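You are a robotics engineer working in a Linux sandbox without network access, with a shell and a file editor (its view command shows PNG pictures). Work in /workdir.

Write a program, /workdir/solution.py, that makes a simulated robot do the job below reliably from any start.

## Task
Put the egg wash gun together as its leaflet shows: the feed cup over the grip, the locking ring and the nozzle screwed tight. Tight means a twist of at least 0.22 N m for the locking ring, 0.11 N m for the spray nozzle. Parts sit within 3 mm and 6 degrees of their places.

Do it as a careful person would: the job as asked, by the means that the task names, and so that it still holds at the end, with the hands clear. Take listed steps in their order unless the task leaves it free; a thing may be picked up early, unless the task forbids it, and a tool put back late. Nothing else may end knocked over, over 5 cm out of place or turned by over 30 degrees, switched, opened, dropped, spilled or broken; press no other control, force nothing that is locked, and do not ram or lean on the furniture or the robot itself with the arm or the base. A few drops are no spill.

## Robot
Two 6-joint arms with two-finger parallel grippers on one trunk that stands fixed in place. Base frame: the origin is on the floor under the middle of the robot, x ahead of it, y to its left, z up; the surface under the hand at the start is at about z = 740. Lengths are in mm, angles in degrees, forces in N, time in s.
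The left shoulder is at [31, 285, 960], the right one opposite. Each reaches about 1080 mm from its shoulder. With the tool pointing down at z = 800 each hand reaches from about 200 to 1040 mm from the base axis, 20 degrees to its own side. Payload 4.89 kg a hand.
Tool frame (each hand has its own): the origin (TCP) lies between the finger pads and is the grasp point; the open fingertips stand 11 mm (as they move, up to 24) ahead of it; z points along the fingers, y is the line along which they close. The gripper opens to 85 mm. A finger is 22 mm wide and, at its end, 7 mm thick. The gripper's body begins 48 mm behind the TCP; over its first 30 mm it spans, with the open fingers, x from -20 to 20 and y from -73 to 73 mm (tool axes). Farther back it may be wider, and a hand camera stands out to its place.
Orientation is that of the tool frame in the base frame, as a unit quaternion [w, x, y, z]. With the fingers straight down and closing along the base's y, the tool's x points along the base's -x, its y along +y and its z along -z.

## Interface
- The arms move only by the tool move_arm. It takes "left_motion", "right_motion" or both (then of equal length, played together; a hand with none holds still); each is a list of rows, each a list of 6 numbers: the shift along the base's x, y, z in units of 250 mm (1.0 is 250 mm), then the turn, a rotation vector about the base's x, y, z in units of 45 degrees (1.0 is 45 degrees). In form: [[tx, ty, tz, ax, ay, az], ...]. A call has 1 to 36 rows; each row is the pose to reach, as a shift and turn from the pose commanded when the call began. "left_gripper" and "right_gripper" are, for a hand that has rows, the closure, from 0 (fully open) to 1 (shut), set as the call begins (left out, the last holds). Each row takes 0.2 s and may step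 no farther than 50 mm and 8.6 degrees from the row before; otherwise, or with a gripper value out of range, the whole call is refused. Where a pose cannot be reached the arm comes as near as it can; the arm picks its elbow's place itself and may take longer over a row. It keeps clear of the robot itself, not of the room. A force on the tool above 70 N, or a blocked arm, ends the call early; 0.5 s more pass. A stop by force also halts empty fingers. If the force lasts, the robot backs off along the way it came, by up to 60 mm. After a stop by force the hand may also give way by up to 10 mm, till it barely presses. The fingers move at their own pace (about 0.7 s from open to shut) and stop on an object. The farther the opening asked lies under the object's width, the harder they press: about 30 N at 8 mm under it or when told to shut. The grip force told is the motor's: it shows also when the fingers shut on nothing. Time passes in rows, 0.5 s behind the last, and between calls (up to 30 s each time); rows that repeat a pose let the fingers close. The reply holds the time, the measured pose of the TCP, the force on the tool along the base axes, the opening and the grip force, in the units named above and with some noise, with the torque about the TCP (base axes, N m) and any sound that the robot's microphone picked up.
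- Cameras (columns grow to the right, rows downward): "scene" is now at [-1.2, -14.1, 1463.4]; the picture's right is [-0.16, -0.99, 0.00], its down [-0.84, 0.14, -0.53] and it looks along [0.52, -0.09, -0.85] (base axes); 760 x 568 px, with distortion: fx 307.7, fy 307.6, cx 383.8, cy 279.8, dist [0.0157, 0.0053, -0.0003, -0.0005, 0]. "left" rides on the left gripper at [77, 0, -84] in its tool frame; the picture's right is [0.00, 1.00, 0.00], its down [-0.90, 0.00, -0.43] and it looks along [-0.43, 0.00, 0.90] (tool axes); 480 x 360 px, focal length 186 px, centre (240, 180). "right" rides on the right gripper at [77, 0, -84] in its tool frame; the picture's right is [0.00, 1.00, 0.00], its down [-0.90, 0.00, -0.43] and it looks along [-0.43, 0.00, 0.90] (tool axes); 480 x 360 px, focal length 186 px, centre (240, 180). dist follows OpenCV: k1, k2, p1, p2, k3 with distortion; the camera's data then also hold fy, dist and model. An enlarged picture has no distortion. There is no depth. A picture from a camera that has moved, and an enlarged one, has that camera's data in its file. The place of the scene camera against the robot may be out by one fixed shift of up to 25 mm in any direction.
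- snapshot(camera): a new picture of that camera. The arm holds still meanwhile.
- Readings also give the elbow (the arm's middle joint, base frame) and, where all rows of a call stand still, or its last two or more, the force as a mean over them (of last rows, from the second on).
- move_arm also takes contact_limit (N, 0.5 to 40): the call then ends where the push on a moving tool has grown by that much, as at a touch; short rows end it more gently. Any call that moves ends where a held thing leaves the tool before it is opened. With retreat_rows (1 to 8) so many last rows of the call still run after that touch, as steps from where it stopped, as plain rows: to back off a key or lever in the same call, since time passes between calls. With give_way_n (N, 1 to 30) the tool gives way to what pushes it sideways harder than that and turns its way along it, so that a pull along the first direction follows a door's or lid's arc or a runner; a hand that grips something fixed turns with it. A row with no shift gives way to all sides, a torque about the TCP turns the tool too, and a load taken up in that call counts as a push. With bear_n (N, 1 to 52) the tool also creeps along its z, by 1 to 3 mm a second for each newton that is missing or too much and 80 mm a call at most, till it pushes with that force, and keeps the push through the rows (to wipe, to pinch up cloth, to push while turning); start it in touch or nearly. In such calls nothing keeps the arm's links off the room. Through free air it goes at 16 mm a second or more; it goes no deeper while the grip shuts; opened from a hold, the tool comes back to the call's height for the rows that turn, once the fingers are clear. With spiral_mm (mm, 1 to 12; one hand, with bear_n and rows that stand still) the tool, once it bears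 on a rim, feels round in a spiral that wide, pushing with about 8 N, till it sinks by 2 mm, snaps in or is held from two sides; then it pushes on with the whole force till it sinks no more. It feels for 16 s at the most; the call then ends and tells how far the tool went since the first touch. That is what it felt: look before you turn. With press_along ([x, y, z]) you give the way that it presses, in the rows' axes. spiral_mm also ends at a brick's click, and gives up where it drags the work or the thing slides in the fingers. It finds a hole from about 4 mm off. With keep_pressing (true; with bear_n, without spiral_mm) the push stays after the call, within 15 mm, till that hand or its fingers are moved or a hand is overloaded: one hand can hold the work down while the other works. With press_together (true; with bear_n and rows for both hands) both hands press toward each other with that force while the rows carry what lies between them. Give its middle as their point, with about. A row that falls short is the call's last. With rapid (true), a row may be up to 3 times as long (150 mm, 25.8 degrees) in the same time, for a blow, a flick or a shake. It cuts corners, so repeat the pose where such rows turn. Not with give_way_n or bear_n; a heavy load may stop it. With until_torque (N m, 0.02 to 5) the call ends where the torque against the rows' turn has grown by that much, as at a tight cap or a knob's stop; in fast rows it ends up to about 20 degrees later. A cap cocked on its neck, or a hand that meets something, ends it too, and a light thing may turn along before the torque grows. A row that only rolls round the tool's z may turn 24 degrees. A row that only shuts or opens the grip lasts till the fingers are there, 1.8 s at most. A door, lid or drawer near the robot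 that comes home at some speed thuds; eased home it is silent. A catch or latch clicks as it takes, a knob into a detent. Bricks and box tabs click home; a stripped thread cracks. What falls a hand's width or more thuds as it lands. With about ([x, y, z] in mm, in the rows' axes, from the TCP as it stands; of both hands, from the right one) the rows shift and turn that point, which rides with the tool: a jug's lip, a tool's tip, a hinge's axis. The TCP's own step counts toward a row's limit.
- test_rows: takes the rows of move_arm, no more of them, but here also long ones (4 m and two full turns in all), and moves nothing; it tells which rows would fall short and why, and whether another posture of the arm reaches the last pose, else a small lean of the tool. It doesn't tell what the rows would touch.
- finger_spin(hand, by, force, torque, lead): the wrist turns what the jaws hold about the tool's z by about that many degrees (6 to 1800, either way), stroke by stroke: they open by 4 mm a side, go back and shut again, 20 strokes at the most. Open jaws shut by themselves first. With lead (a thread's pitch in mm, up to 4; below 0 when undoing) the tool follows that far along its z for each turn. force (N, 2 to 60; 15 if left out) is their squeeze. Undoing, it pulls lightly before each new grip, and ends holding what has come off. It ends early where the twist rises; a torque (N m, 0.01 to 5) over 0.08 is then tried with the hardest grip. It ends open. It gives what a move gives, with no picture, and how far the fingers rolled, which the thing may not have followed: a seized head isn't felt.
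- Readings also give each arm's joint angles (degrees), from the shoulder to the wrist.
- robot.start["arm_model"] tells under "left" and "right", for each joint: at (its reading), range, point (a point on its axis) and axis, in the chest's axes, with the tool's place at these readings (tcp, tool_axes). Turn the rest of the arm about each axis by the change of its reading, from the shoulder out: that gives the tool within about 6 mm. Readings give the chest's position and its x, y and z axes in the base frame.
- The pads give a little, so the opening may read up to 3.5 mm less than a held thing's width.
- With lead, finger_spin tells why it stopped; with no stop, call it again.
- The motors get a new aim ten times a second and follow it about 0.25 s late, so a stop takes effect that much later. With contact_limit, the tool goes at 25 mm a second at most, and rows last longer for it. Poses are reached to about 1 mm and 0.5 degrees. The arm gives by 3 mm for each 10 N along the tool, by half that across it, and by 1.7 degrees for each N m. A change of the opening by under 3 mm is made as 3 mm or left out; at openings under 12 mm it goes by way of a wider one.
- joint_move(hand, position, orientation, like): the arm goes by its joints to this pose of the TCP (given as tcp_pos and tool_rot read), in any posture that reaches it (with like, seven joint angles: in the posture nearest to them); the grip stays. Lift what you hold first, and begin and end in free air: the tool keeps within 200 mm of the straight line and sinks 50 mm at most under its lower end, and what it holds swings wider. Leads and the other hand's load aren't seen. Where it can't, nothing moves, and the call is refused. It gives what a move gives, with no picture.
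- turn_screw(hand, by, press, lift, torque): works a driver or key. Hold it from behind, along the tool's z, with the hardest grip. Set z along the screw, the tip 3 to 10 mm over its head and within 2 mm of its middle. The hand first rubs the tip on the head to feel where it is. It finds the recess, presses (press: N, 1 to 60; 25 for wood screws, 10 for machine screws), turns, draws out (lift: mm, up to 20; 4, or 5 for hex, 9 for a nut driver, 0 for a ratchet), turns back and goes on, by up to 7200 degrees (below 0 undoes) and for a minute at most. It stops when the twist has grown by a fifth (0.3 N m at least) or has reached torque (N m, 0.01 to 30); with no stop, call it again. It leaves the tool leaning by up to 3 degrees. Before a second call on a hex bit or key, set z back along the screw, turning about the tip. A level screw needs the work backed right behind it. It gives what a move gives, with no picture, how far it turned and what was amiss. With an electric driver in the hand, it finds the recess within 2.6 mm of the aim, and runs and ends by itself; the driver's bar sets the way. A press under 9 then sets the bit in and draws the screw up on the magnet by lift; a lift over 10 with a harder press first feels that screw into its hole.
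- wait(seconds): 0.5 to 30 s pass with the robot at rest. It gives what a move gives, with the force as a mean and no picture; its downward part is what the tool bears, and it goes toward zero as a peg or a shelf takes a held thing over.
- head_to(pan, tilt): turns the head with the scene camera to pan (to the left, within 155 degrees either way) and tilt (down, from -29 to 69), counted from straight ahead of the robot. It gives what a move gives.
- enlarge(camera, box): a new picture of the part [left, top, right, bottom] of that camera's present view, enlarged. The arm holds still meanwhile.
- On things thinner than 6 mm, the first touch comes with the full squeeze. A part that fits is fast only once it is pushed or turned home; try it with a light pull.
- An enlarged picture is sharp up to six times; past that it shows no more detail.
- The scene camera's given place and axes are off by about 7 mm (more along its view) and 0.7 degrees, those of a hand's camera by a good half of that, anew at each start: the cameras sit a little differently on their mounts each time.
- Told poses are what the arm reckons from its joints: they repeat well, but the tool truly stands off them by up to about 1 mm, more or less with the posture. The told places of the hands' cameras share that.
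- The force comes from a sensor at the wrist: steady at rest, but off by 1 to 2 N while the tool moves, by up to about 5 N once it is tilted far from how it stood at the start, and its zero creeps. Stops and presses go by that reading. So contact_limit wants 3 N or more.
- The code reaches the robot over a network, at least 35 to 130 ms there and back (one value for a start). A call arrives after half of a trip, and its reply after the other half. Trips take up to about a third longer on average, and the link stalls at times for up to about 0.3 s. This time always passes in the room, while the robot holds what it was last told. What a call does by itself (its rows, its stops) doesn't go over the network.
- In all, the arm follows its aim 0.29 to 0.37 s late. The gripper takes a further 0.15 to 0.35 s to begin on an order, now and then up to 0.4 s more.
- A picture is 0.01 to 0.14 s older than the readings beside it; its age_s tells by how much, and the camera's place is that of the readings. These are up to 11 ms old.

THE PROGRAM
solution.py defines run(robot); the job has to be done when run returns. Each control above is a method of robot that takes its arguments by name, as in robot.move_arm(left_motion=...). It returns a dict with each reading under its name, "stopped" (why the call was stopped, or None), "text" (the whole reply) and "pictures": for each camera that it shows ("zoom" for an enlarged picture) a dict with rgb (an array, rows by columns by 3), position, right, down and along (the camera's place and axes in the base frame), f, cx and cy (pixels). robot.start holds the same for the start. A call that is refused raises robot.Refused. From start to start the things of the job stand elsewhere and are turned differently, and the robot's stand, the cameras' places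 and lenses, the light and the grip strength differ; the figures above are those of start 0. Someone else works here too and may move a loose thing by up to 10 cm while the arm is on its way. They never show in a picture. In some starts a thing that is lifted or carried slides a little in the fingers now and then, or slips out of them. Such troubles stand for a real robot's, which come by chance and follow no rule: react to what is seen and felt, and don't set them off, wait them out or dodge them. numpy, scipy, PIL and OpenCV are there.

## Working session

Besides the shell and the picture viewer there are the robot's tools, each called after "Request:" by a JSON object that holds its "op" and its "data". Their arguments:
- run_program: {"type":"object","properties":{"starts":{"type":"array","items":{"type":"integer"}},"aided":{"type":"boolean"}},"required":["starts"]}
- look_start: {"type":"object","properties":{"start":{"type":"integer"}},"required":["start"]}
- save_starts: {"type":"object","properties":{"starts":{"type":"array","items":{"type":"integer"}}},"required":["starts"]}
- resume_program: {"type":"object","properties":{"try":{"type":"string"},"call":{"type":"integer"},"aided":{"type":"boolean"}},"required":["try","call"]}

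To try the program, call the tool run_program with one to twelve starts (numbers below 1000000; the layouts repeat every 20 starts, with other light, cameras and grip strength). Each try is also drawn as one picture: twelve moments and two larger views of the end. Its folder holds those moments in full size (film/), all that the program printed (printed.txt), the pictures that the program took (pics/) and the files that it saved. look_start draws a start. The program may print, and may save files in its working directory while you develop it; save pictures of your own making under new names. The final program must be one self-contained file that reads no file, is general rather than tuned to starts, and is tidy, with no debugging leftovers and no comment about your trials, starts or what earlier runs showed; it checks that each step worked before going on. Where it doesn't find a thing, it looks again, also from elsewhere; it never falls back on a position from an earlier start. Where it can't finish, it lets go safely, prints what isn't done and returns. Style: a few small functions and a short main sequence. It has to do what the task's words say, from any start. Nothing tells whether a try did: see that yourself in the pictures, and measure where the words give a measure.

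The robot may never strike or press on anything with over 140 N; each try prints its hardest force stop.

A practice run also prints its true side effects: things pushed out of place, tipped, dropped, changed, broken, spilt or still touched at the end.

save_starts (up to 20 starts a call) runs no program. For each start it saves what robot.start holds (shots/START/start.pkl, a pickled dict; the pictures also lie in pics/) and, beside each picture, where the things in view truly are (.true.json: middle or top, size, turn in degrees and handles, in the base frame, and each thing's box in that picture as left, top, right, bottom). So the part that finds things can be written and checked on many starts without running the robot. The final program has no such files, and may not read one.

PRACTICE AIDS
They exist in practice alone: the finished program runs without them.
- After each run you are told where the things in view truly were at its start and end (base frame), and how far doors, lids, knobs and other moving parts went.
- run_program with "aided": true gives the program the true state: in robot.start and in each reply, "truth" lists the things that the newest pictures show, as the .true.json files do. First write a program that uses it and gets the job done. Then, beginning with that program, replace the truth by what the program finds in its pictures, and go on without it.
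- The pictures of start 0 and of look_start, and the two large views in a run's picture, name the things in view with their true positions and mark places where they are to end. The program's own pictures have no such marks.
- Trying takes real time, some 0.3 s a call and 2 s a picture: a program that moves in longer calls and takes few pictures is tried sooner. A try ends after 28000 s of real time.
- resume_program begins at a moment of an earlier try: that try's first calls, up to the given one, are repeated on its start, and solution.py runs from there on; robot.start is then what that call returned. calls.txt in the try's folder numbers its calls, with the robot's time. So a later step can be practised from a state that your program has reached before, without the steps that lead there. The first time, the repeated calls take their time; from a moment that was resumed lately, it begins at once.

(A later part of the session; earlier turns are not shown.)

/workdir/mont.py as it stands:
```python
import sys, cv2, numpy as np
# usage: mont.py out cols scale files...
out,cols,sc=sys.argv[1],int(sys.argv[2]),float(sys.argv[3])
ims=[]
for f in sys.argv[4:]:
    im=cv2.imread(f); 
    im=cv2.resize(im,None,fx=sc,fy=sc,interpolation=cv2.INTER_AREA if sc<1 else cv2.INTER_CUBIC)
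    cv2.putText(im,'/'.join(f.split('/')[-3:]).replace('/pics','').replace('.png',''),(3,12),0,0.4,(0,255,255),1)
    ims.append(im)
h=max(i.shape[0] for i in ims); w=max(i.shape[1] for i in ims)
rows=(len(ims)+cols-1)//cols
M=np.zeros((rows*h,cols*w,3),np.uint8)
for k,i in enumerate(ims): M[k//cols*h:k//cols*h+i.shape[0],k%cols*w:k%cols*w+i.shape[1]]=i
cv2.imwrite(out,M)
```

```bash
cd /workdir; P=runs/008_start0; python3 mont.py /tmp/a.png 5 0.8 $P/o00{1,2,4,6,7}* $P/o00{8,9}* $P/o01{1,3,4}* $P/o01{5,6,8}* $P/o02{0,1}* $P/o02{2,3,5,7,8}* $P/o029* $P/o03{0,2,6,7}*
```

```text
(no output)
```

View /tmp/a.png

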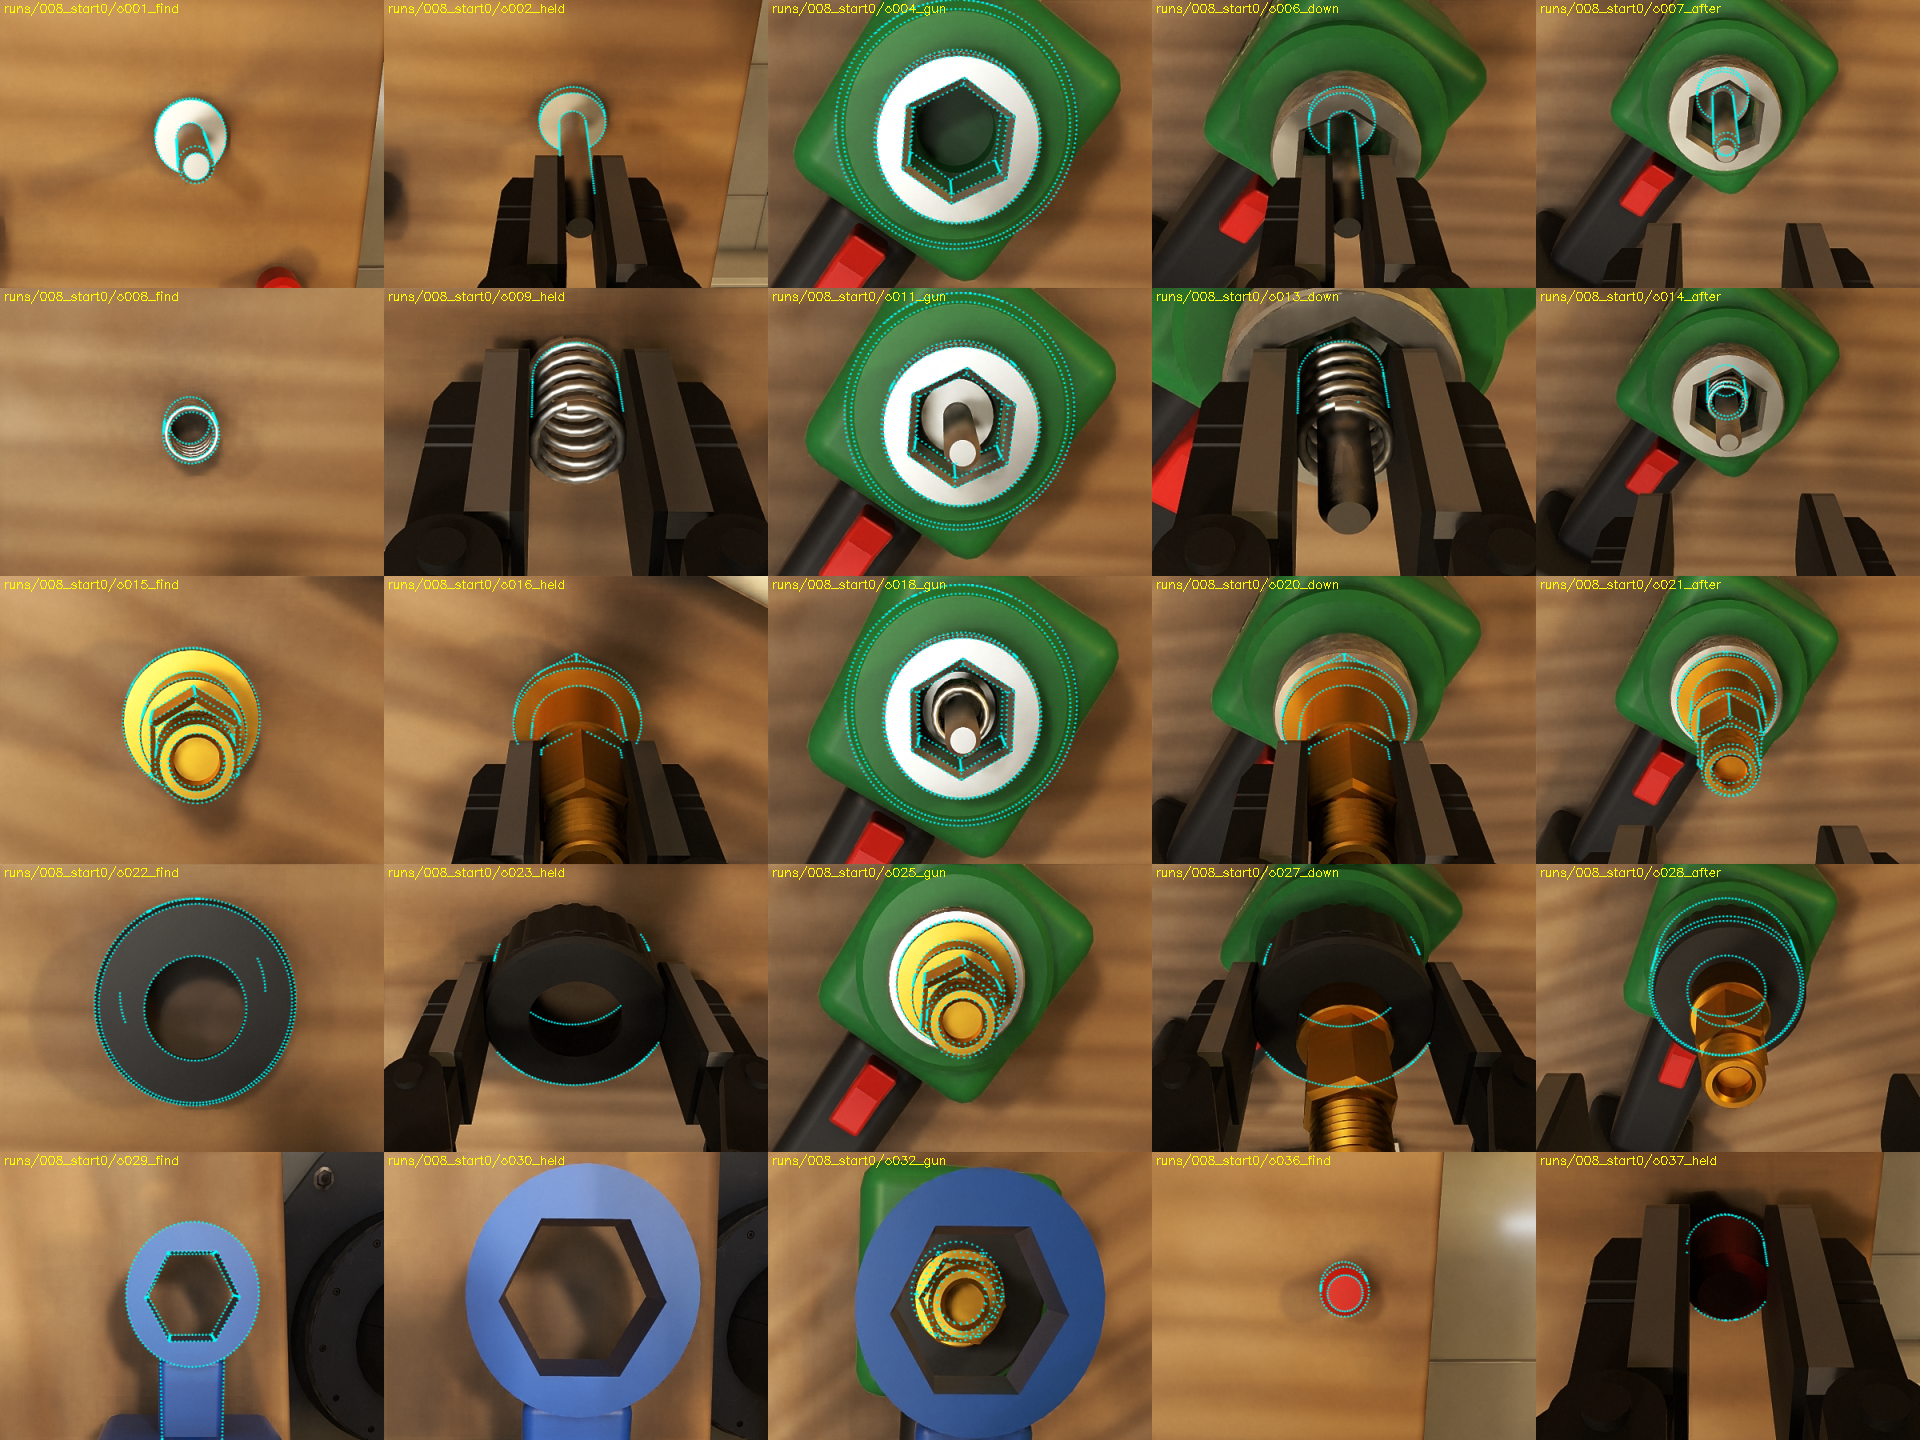

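```bash
cd /workdir && ls && ls dev runs && cat dev/p1_geometry.py
```

```text
dev
mont.py
pics
runs
shots
solution.py
start0
dev:
F.pkl
base0.py
cal1.py
cal2.py
dbg.py
e1.py
e2.py
e3.py
e4.py
e5.py
geo.py
p1_geometry.py
p2_vision.py
p3_hand.py
vis.py
x1.py

runs:
002_start0
003_start0
004_start0
005_start0
005_start7
006_start0
007_start0
008_start0
"""Puts the egg wash gun together: piston, spring, barrel, ring, cup, valve, nozzle.

Lengths are in mm, angles in degrees, and poses are 4 x 4 matrices in the base frame.
Things are found and measured by fitting the edges of simple solid models to the pictures.
"""
from collections import namedtuple

import cv2
import numpy as np
from numpy.linalg import inv, norm
from scipy.optimize import least_squares
from scipy.spatial.transform import Rotation

TABLE = 740.0


# ---------------------------------------------------------------- poses and shapes

def frame(shift=(0, 0, 0), turn=(0, 0, 0)):
    pose = np.eye(4)
    pose[:3, :3] = Rotation.from_rotvec(turn, degrees=True).as_matrix()
    pose[:3, 3] = shift
    return pose


def at(x=0, y=0, z=0, yaw=0):
    return frame((x, y, z), (0, 0, yaw))


def apply(pose, points):
    return np.asarray(points, float) @ pose[:3, :3].T + pose[:3, 3]


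def unit(v):
    return v / np.maximum(norm(v, axis=-1, keepdims=True), 1e-9)


def wrap(angle):
    return (angle + 180) % 360 - 180


def bearing(v):
    return np.degrees(np.arctan2(v[1], v[0]))


def turn_of(pose):
    return Rotation.from_matrix(pose[:3, :3]).as_rotvec(degrees=True)


def tool_at(point, yaw, lean=0):
    """Fingers down; at yaw 0 the camera is on the robot's side. A lean raises the camera."""
    return at(*point, yaw) @ frame(turn=(0, 180 + lean, 0))


def tool_yaw(tool):
    return wrap(bearing(tool[:2, 1]) - 90)


Solid = namedtuple("Solid", "z0 z1 r0 r1 sides x half_width hole")


def rod(z0, z1, r0, r1=None, sides=0, hole=False):
    """A round or hexagonal piece on the z axis, with radii r0 below and r1 above."""
    return Solid(z0, z1, r0, r0 if r1 is None else r1, sides, 0, 0, hole)


def block(x0, x1, width, z0, z1):
    return Solid(z0, z1, (x1 - x0) / 2, (x1 - x0) / 2, 4, (x0 + x1) / 2, width / 2, False)


def raised(shape, dz):
    return [s._replace(z0=s.z0 + dz, z1=s.z1 + dz) for s in shape]


def distance(shape, points):
    """About how far the points lie outside the shape; negative inside it."""
    outer = inner = np.inf
    for s in shape:
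        x, y, z = np.abs(points[..., 0] - s.x), np.abs(points[..., 1]), points[..., 2]
        r = s.r0 + (s.r1 - s.r0) * np.clip((z - s.z0) / (s.z1 - s.z0), 0, 1)
        if s.sides == 4:
            side = np.maximum(x - r, y - s.half_width)
        else:
            side = (np.maximum(x, x / 2 + y * 0.866) if s.sides else np.hypot(x, y)) - r
        ends = np.maximum(s.z0 - z, z - s.z1)
        if s.hole:
            inner = np.minimum(inner, np.maximum(side, ends - 0.4))
        else:
            outer = np.minimum(outer, np.maximum(side, ends))
    return np.maximum(outer, -inner)


def edges_of(shape, step, eye=None):
    """Points on the shape's edges, and on its silhouette from the eye, with their directions."""
    starts, ends = [], []
    for s in shape:
        if s.sides == 4:
            corners = np.array([(1, 1), (-1, 1), (-1, -1), (1, -1)]) * (1, s.half_width / s.r0)
        else:
            n = s.sides or max(12, int(6.3 * max(s.r0, s.r1) / step))
            a = (np.arange(n) + 0.5) * 2 * np.pi / n
            corners = np.c_[np.cos(a), np.sin(a)] / np.cos(np.pi / n)

        def rims(c):
            return [np.c_[c * r + (s.x, 0), np.full(len(c), z)] for z, r in ((s.z0, s.r0), (s.z1, s.r1))]

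        starts += rims(corners)
        ends += rims(np.roll(corners, 1, 0))
        if not s.sides and eye is not None:
            cosine = (s.r0 + (s.r1 - s.r0) * (eye[2] - s.z0) / (s.z1 - s.z0)) / norm(eye[:2])
            if abs(cosine) >= 1 or s.hole:
                continue
            a = np.arctan2(eye[1], eye[0]) + np.arccos(cosine) * np.array([1, -1])
            corners = np.c_[np.cos(a), np.sin(a)]
        starts.append(rims(corners)[0])
        ends.append(rims(corners)[1])
    starts, spans = np.vstack(starts), np.vstack(ends) - np.vstack(starts)
    counts = np.maximum(1, norm(spans, axis=1) / step).astype(int)
    line = np.repeat(np.arange(len(counts)), counts)
    share = np.concatenate([(np.arange(n) + 0.5) / n for n in counts])
    points = starts[line] + spans[line] * share[:, None]
    keep = np.sort(np.unique(points.round(1), axis=0, return_index=True)[1])
    return points[keep], unit(spans[line][keep])


def outline(shape, pose, eye, step, others=()):
    """The edges that show from the eye, in the shape's frame. Other (shape, pose) may hide some."""
    eye = apply(inv(pose), eye)
    points, ways = edges_of(shape, step, eye)
    rays = points[:, None] + unit(eye - points)[:, None] * np.geomspace(0.3, 130, 44)[:, None]
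    shows = (distance(shape, points) < 0.3) & (distance(shape, rays).min(1) > -0.08)
    for other, other_pose in others:
        shows[shows] = distance(other, apply(inv(other_pose) @ pose, rays[shows, 6:])).min(1) > -0.08
    return points[shows], ways[shows]


# ---------------------------------------------------------------- the things of the job

MOUTH = [rod(91.9, 92, 19.4), rod(91.9, 92, 12.96, sides=6, hole=True)]
HEAD = [rod(72, 77, 31), rod(77, 79, 31, 29), rod(79, 91, 20), rod(91, 92, 20, 19.4),
        rod(89.5, 92, 11.3, 12.96, sides=6, hole=True), rod(73, 89.5, 11.3, sides=6, hole=True)]
BODY = HEAD + [block(-35, 35, 65, 1, 72), block(35, 125, 31, 10, 46), block(40, 74, 13, 46, 57),
               block(125, 157, 57, 0, 72)]
EYE = [rod(16.4, 33.1, 15.05), rod(16.4, 33.1, 9.3, sides=6, hole=True), block(13, 33.3, 15.2, 18, 31.5)]

# width: between the fingers; hold: x and z of the fingertips; seat: its height in the gun;
# entry: the height at which it first meets the gun; period: of its yaw (0 for a round thing).
Part = namedtuple("Part", "name shape width hold seat entry period")
PISTON = Part("piston", [rod(0, 4.4, 10), rod(4.4, 50.4, 4), rod(50.4, 52.5, 4, 2.85)], 8, (0, 38), 62, 92, 0)
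SPRING = Part("spring", [rod(0, 20, 7.2), rod(0, 20, 5.8, hole=True)], 14.4, (0, 8), 66, 116, 0)
BARREL = Part("pump barrel", [
    rod(0, 15.5, 11, sides=6), rod(15.5, 19.8, 17), rod(19.8, 38.7, 12), rod(38.7, 57.8, 9.05, sides=6),
    rod(57.8, 59.3, 9.05, 7.75, sides=6), rod(59.3, 71.2, 7.75), rod(71.2, 72.2, 7.75, 6.8),
    rod(68.3, 72.2, 5.3, hole=True)], 18, (0, 43), 76.5, 116, 60)
RING = Part("locking ring", [rod(0, 20.4, 24.9), rod(20.4, 21.6, 24.9, 23.85), rod(18, 21.6, 12.6, hole=True),
                             rod(0, 18, 20.3, hole=True)], 50, (0, 7), 78.5, 149, 0)
CUP = Part("feed cup", EYE + [block(33.3, 42, 49, 0.5, 49.5), block(42, 102, 46, 2, 48)],
           47, (66, 14), 99, 132.5, 360)
VALVE = Part("swirl valve", [rod(0, 4.3, 3.9), rod(4.3, 14.6, 6.4), rod(14.6, 16.8, 6.4, 4.6)],
             12.8, (0, 7), 144.5, 149, 0)
NOZZLE = Part("spray nozzle", [rod(0, 23.1, 13.9), rod(23.1, 34.4, 13.9, 4), rod(34.4, 35.8, 4, 3.5),
                               rod(0, 2, 9.7, 8.2, hole=True), rod(2, 24, 8.2, hole=True)], 27.8, (0, 7), 138, 162, 0)
PARTS = [PISTON, SPRING, BARREL, RING, CUP, VALVE, NOZZLE]
```

```bash
cd /workdir && cat dev/p2_vision.py dev/p3_hand.py dev/dbg.py
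```

```text
# ---------------------------------------------------------------- fitting models to pictures

class View:
    """A picture without distortion, and the pose of its camera."""

    def __init__(self, picture, mount=np.eye(4), shift=(0, 0, 0)):
        self.rgb, self.f = picture["rgb"], picture["f"]
        self.centre = np.array([picture["cx"], picture["cy"]]) - 0.5
        self.told = np.eye(4)
        self.told[:3] = np.c_[picture["right"], picture["down"], picture["along"], picture["position"]]
        self.pose = frame(shift) @ self.told @ mount
        self.eye = self.pose[:3, 3]
        self.image = cv2.GaussianBlur(np.sqrt(self.rgb.astype(np.float32) / 255 + 0.02), (0, 0), 0.8)

    def pixels(self, points):
        q = apply(inv(self.pose), points)
        return q[..., :2] / q[..., 2:] * self.f + self.centre

    def trace(self, pose, points, ways):
        """Where edge points lie in the picture, and their normals there."""
        uv = self.pixels(apply(pose, points))
        return uv, unit(self.pixels(apply(pose, points + 0.1 * ways)) - uv)[:, ::-1] * (1, -1)

    def scale(self, point):
        """Pixels per mm at that point."""
        return self.f / apply(inv(self.pose), point)[2]

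    def shows(self, uv):
        return ((uv > 2) & (uv < np.array(self.rgb.shape[1::-1]) - 3)).all(-1)

    def sample(self, uv, image=None):
        return cv2.remap(self.image if image is None else image, uv.astype(np.float32), None,
                         cv2.INTER_LINEAR, borderMode=cv2.BORDER_REPLICATE)

    def nearest_edges(self, uv, normals, reach):
        """How far along each normal the picture has an edge, and how sure that is."""
        t = np.arange(-reach - 1, reach + 1.01, 0.5)
        profile = self.sample(uv[:, None] + normals[:, None] * t[:, None])
        slope, t = norm(profile[:, 2:] - profile[:, :-2], axis=2), t[2:-2]
        before, peak, after = slope[:, :-2], slope[:, 1:-1], slope[:, 2:]
        merit = np.where((peak >= before) & (peak > after), np.sqrt(peak) * np.exp(-(t / reach) ** 2), 0)
        i = np.arange(len(uv)), merit.argmax(1)
        offset = t[i[1]] + 0.25 * (before[i] - after[i]) / np.minimum(before[i] - 2 * peak[i] + after[i], -1e-6)
        weight = np.where((merit[i] > 0) & self.shows(uv), np.minimum(peak[i] / 0.04, 1) ** 2, 0)
        return np.where(weight > 0, offset, 0), weight


def grid(span, step, axes=((1, 0, 0), (0, 1, 0))):
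    steps = np.arange(-(span // step), span // step + 1) * step
    return np.stack(np.meshgrid(*[steps] * len(axes)), -1).reshape(-1, len(axes)) @ np.array(axes, float)


def search(view, shape, poses, shifts, step, others=()):
    """The best of these poses at these shifts, by how well its outline lies on edges: (score, pose)."""
    best = (-1, None)
    for pose in poses:
        points, ways = outline(shape, pose, view.eye, max(step, 1.5), others)
        if len(points) < 8:
            continue
        pick = np.linspace(0, len(points) - 1, min(len(points), 120)).astype(int)
        normals = view.trace(pose, points[pick], ways[pick])[1] * max(1, 0.6 * step * view.scale(pose[:3, 3]))
        uv = view.pixels(apply(pose, points[pick]) + shifts[:, None])
        across = norm(view.sample(uv + normals) - view.sample(uv - normals), axis=2)
        ahead = normals[:, ::-1] * (1, -1)
        along = norm(view.sample(uv + ahead) - view.sample(uv - ahead), axis=2)
        scores = (np.maximum(across - along, 0) / (across + 0.08)).mean(1)
        if scores.max() > best[0]:
            best = (scores.max(), frame(shifts[scores.argmax()]) @ pose)
    return best


def refine(view, shape, pose, slack, others=(), axes=np.eye(4), reaches=(6, 4, 3, 2, 2)):
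    """Fits the pose to the edges: (share of the outline that is matched, pose).

    slack tells how far it may shift along and turn about the given axes.
    """
    free = np.flatnonzero(slack)
    stiffness = np.diag((2 / np.array(slack, float)[free]) ** 2)
    pivot = frame(pose[:3, 3] - axes[:3, 3]) @ axes

    def moved(values):
        change = np.zeros(6)
        change[free] = values
        return pivot @ frame(change[:3], change[3:]) @ inv(pivot) @ pose

    x = np.zeros(len(free))
    for reach in reaches:
        points, ways = outline(shape, moved(x), view.eye, max(0.6, 3 / view.scale(pose[:3, 3])), others)
        if len(points) < 8:
            return 0, pose
        uv, normals = view.trace(moved(x), points, ways)
        offset, sure = view.nearest_edges(uv, normals, reach)
        slopes = np.array([((view.pixels(apply(moved(x + 0.01 * e), points)) - uv) * normals).sum(1) / 0.01
                           for e in np.eye(len(x))]).T
        dx = np.zeros(len(x))
        for _ in range(5):
            weighted = slopes.T * sure / (1 + ((slopes @ dx - offset) * 3 / reach) ** 2) ** 2
            dx = np.linalg.solve(weighted @ slopes + stiffness, weighted @ offset - stiffness @ x)
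        x += dx
    return (sure * (np.abs(slopes @ dx - offset) < 1.2)).sum() / max(view.shows(uv).sum(), len(uv) / 2), moved(x)


# ---------------------------------------------------------------- the hands

class Failed(Exception):
    """A step did not work."""


CAMERA = np.array([[0, -0.902, -0.431, 77], [1, 0, 0, 0], [0, -0.431, 0.902, -84], [0, 0, 0, 1]])


def fingertips(opening):
    """How far the fingertips stand ahead of the TCP."""
    return 24.3 - 13.3 * (max(opening - 5, 0) / 80) ** 2.2


def gripper(opening):
    """The fingers, their links, the palm, the wrist and the camera, as (shape, pose in the tool frame)."""
    tip, side = fingertips(opening), opening / 2
    finger = [block(-11, 11, 7, tip - 38, tip)], [block(-11, 11, 8, tip - 38, tip - 6)]
    link = [block(-17, 17, 30, tip - 62, tip - 40)]
    knuckle = [block(-20, 20, 20, -95, tip - 62)]
    pieces = [([block(-20, 20, 80, -100, -48), rod(-200, -98, 38), rod(-300, -200, 60),
                block(-55, -30, 36, -123, -83), block(35, 99, 44, -125, -83)], at())]
    for way in (1, -1):
        pieces += [(finger[0], at(y=way * (side + 3.5))), (finger[1], at(y=way * (side + 10))),
                   (link, at(y=way * (side + 18))), (knuckle, at(y=way * (55 + opening / 10)))]
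    return pieces


class Hand:
    """One arm with its gripper and its camera."""

    def __init__(self, robot, name):
        self.robot, self.name = robot, name
        self.side = 1 if name == "left" else -1
        self.base = np.array(robot.start["arm_model"][name]["point"][0][:2])
        self.mount = np.eye(4)  # the camera's true pose against its told one
        self.shift = np.zeros(3)  # from this arm's reckoning to that in which the table is at TABLE
        self.calibrated = False
        self.read(robot.start)
        self.aim = self.pose

    def read(self, reply):
        w, x, y, z = reply[self.name + "_tool_rot"]
        self.pose = frame(reply[self.name + "_tcp_pos"] + self.shift, Rotation.from_quat([x, y, z, w]).as_rotvec(True))
        self.opening = reply[self.name + "_opening"]
        self.force = np.array(reply[self.name + "_ft_force"])
        return reply

    def heading(self, point):
        """The tool's yaw with its last joint in the middle of its range."""
        out = point[:2] - self.base
        return bearing(out) + self.side * np.degrees(np.arcsin(135 / max(norm(out), 150)))

    def roll(self, tool):
        return wrap(tool_yaw(tool) - self.heading(tool[:3, 3]))

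    def path(self, start, goal, step=40, turn_step=7.5):
        """Poses along a straight line; the wrist turns the way that stays within its range."""
        yaw = self.heading(goal[:3, 3]) + self.roll(goal) - self.heading(start[:3, 3]) - self.roll(start)
        lean = turn_of(inv(at(yaw=yaw) @ start) @ goal)
        shift = goal[:3, 3] - start[:3, 3]
        n = int(max(norm(shift) / step, np.hypot(yaw, norm(lean)) / turn_step)) + 1
        return [at(*start[:3, 3] + shift * t, yaw * t) @ frame(turn=turn_of(start)) @ frame(turn=lean * t)
                for t in np.arange(1, n + 1) / n]

    def rows(self, poses, start):
        return [[*map(float, (p[:3, 3] - start[:3, 3]) / 250), *map(float, turn_of(p @ inv(start)) / 45)] for p in poses]

    def play(self, poses, **options):
        """Plays the poses; returns why the arm stopped, if it did."""
        for first in range(0, len(poses), 22):
            batch = poses[first:first + 22]
            reply = self.read(self.robot.move_arm(**{self.name + "_motion": self.rows(batch, self.aim)}, **options))
            self.aim = batch[-1]
            if reply["stopped"] or norm(self.pose[:3, 3] - self.aim[:3, 3]) > 4:
                self.aim = self.pose
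                return reply["stopped"] or "out of reach"
        return None

    def move(self, goal, step=40, **options):
        poses = self.path(self.aim, goal, step)
        return self.play(poses + poses[-1:] * 2, **options)

    def grip(self, opening):
        self.play([self.aim] * 2, **{self.name + "_gripper": float(np.clip(1 - opening / 85, 0, 1))})

    def look(self, point, size):
        """An enlarged picture that spans about this size around the point."""
        q = apply(inv(self.pose @ CAMERA @ self.mount), point)
        half = np.array([4, 3]) * np.clip(round(186 * size / q[2] / 6), 10, 60)
        middle = np.clip(np.round((240, 180) + 186 * q[:2] / q[2]), half, (480, 360) - half)
        reply = self.robot.enlarge(camera=self.name, box=[int(v) for v in (*middle - half, *middle + half)])
        view = View(reply["pictures"]["zoom"], self.mount, self.shift)
        view.tool = view.pose @ inv(CAMERA @ self.mount)
        return view

    def pieces(self, tool):
        return [(shape, tool @ pose) for shape, pose in gripper(self.opening)]


# ---------------------------------------------------------------- DEV ONLY
import pickle, time, os
np.set_printoptions(precision=2, suppress=True, linewidth=200)
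def draw(v,shape,T,others=(),sc=1,im=None,col=(255,255,0)):
    if im is None: im=cv2.resize(np.ascontiguousarray(v.rgb[...,::-1]),None,fx=sc,fy=sc,interpolation=cv2.INTER_CUBIC)
    p,_=outline(shape,T,v.eye,max(.6,4/v.scale(T[:3,3])),others)
    for u in (v.pixels(apply(T,p))+.5)*sc-.5:
        if abs(u).max()<1e4: cv2.circle(im,(int(u[0]*8),int(u[1]*8)),5,col,-1,cv2.LINE_AA,3)
    return im
def fmt(T): return '%s %s'%(T[:3,3],turn_of(T))
```

```bash
cd /workdir && cat dev/x1.py; cat shots/0/*scene*.true.json | head -150
```

```text
TRUTH={}; N=[0]
class Spy:
    def __init__(s,robot): s.r=robot; s.start=robot.start; s.Refused=robot.Refused; s.note(robot.start); s.n=0
    def note(s,r):
        for t in r.get('truth') or []: TRUTH[t['name']]=t
        return r
    def __getattr__(s,n):
        def f(**k):
            r=s.note(getattr(s.r,n)(**k)); s.n+=1; s.last=r
            extra=[l for l in r['text'].split('\n') if not l.startswith(('left','right','time','chest','head'))]
            if n!='enlarge' and (extra or r['stopped']): print('      #%d'%s.n,n,r['stopped'],extra)
            return r
        return f
def save(tag,v,shape,T,others=()):
    N[0]+=1; cv2.imwrite('o%03d_%s.png'%(N[0],tag),draw(v,shape,T,others))
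NAMES=dict(zip([p.name for p in PARTS],['gun piston','piston spring','pump barrel','locking ring','feed cup','swirl valve','spray nozzle']))
def true_pose(name):
    t=TRUTH[NAMES.get(name,name)]; x,y,z=t['centre']
    if 'body' in name: return at(x,y,TABLE,t['yaw'])@at(-60)
    if 'cup' in name: return at(x,y,TABLE,t['yaw'])@at(-44.7)
    if t['tilt']==90: return at(x,y,z,t['yaw'])@frame(turn=(0,90,0))@at(z=-18)
    return at(x,y,t['foot_top_z'][0],t['yaw'])
def over(h,goal,z=TABLE+230):
    p=h.aim[:3,3]; z=max(z,goal[2,3])
    if p[2]<z-1: h.move(at(z=z-p[2])@h.aim)
    h.move(at(z=z-goal[2,3])@goal); h.move(goal)
def park(h): over(h,tool_at((480,h.side*470,1080),0))
def calibrate(h,gun):
    views,seen=[],[]
    top=apply(gun,(0,0,92))
    for yaw,height,back in ((0,190,30),(-70,190,70),(-70,70,0),(0,70,0),(70,70,0),(70,190,-20)):
        T=tool_at(top+(0,0,height),h.heading(top)+yaw)@at(-back)
        h.move(T) if views else over(h,T)
        v=h.look(top,75); ray=unit(v.eye-top)
        s,P=search(v,MOUTH,[frame(ray*k)@gun for k in range(-15,16,3)],grid(12,.8),.8)
        q,P=refine(v,MOUTH,P,(5,5,5,0,0,3)); views.append(v); seen.append(apply(inv(v.pose)@P,(0,0,92))); print('  cal',round(s,2),round(q,2),fmt(P))
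    def res(x):
        out=[]
        for v,q in zip(views,seen):
            e=apply(inv(v.told@frame(x[:3],x[3:6])),(x[6],x[7],TABLE+92))
            out+=[*(e[:2]/e[2]-q[:2]/q[2])*e[2],(e[2]-q[2])*.3]
        return np.r_[out,x[3:6]*.2]
    r=least_squares(res,np.r_[np.zeros(6),top[:2]],loss='soft_l1',f_scale=.2); print('cal',r.x,np.abs(r.fun).max())
    h.mount=frame(r.x[:3],r.x[3:6]); return at(r.x[6],r.x[7],TABLE,bearing(P[:2,0]))
def grasp_of(part,yaw): return tool_at((part.hold[0],0,part.hold[1]+fingertips(part.width)),yaw)
def stat(h,tag):
    r=h.robot.last; print('  ',tag,'#%d'%h.robot.n,'p',h.pose[:3,3]-(0,0,TABLE),'err',h.pose[:3,3]-h.aim[:3,3],'yaw %.1f'%tool_yaw(h.pose),'F',h.force,'M',r.get(h.name+'_wrist_torque'),'op',h.opening,r.get(h.name+'_grip_force'))
def run(robot):
    robot=Spy(robot); L,R=Hand(robot,'left'),Hand(robot,'right')
    park(L); park(R); robot.snapshot(camera='scene')
    gun=calibrate(L,true_pose('spray gun body')); h=L
    built=[]
    for part in PARTS[:6]:
        print(part.name)
        h.grip(part.width+22)
        for k in range(2):
            robot.snapshot(camera='scene')
            P=true_pose(part.name); yaw=bearing(P[:2,0])
            gy={0:wrap(-yaw),60:min([a for a in range(-180,180,60)],key=lambda a:abs(wrap(yaw+a+90)))+90,360:0}[part.period]
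            G=grasp_of(part,gy)
            over(h,at(z=70)@P@G@at(-45*(part is not CUP)))
            robot.snapshot(camera='scene')
            if norm(true_pose(part.name)[:3,3]-P[:3,3])<3: break
        shape=EYE if part is CUP else part.shape
        v=h.look(apply(P,(0,0,15)),75); s,P=search(v,shape,[P],grid(5,.5),.5,h.pieces(v.tool)); q,P=refine(v,shape,P,(3,3,0,0,0,3*bool(part.period)),h.pieces(v.tool)); print('   found',round(s,2),round(q,2),fmt(P),'truth',fmt(true_pose(part.name))); save('find',v,shape,P,h.pieces(v.tool))
        h.move(at(z=70)@P@G); h.move(P@G,contact_limit=8); stat(h,'at grasp')
        h.grip(part.width-(4 if part in(SPRING,) else 9)); stat(h,'closed')
        held=inv(h.pose)@P; held[1,3]=0
        def inhand(tag):
            v=h.look(apply(h.pose@held,(0,0,15)),80 if part in (PISTON,BARREL,RING) else 45); q,Q=refine(v,shape,v.tool@held,(1,1,1,1,2,2*bool(part.period)),h.pieces(v.tool),axes=v.tool); save(tag,v,shape,Q,h.pieces(v.tool))
            print('   ',tag,round(q,2),fmt(inv(v.tool)@Q@inv(held)))
        inhand('held')
        h.move(at(z=100)@h.aim); stat(h,'lifted'); inhand('lifted')
        a=bearing(P[:2,0])
        if part.period: a=min([bearing(gun[:2,0])+k for k in range(0,360,part.period)],key=lambda k:abs(wrap(k-a)))
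        goal=at(*gun[:3,3],a)
        over(h,at(z=part.entry+45)@goal@inv(held)@at(-40*(part is not CUP)))
        gshape=HEAD; others=h.pieces(h.pose)+[(part.shape,h.pose@held)]+[(p.shape,gun@at(z=p.seat)) for p in built]
        if BARREL in built: gshape=raised(BARREL.shape,BARREL.seat); others=[o for o in others if o[0] is not BARREL.shape]+[(BODY,gun)]
        v=h.look(apply(gun,(0,0,125 if BARREL in built else 90)),70); q,g=refine(v,gshape,gun,(2,2,2,0,0,2),others); print('   gun',round(q,2),fmt(g),'was',fmt(gun)); save('gun',v,gshape,g,others)
        gun=at(*g[:2,3],TABLE,bearing(g[:2,0]) if BARREL not in built else bearing(gun[:2,0])); goal=at(*gun[:3,3],a)
        h.move(at(z=part.entry+45)@goal@inv(held)); h.move(at(z=part.entry+4)@goal@inv(held)); stat(h,'entry'); inhand('entry')
        z={SPRING.name:86}.get(part.name,part.seat-4)
        stop=h.move(at(z=z)@goal@inv(held),step=4,contact_limit=6); stat(h,'down'); print('    part z',(h.pose@held)[2,3]-TABLE)
        inhand('down')
        if part is RING:
            for k in range(3):
                r=h.read(robot.finger_spin(hand=h.name,by=720,force=25,torque=.3,lead=2)); print(r['text'].split('\n')[0]); h.aim=h.pose; stat(h,'spun'); robot.enlarge(camera='scene',box=[310,220,390,290]); print(TRUTH[NAMES[part.name]],TRUTH['spray gun body'])
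        h.grip(part.width+14); stat(h,'open'); h.move(at(z=70)@h.aim)
        v=h.look(apply(gun,(0,0,110)),90); save('after',v,part.shape,gun@at(z=part.seat)); print('   ',TRUTH[NAMES[part.name]],TRUTH['spray gun body'])
        built.append(part)
    park(h); robot.enlarge(camera='scene',box=[300,200,410,290])cat: 'shots/0/*scene*.true.json': No such file or directory
```

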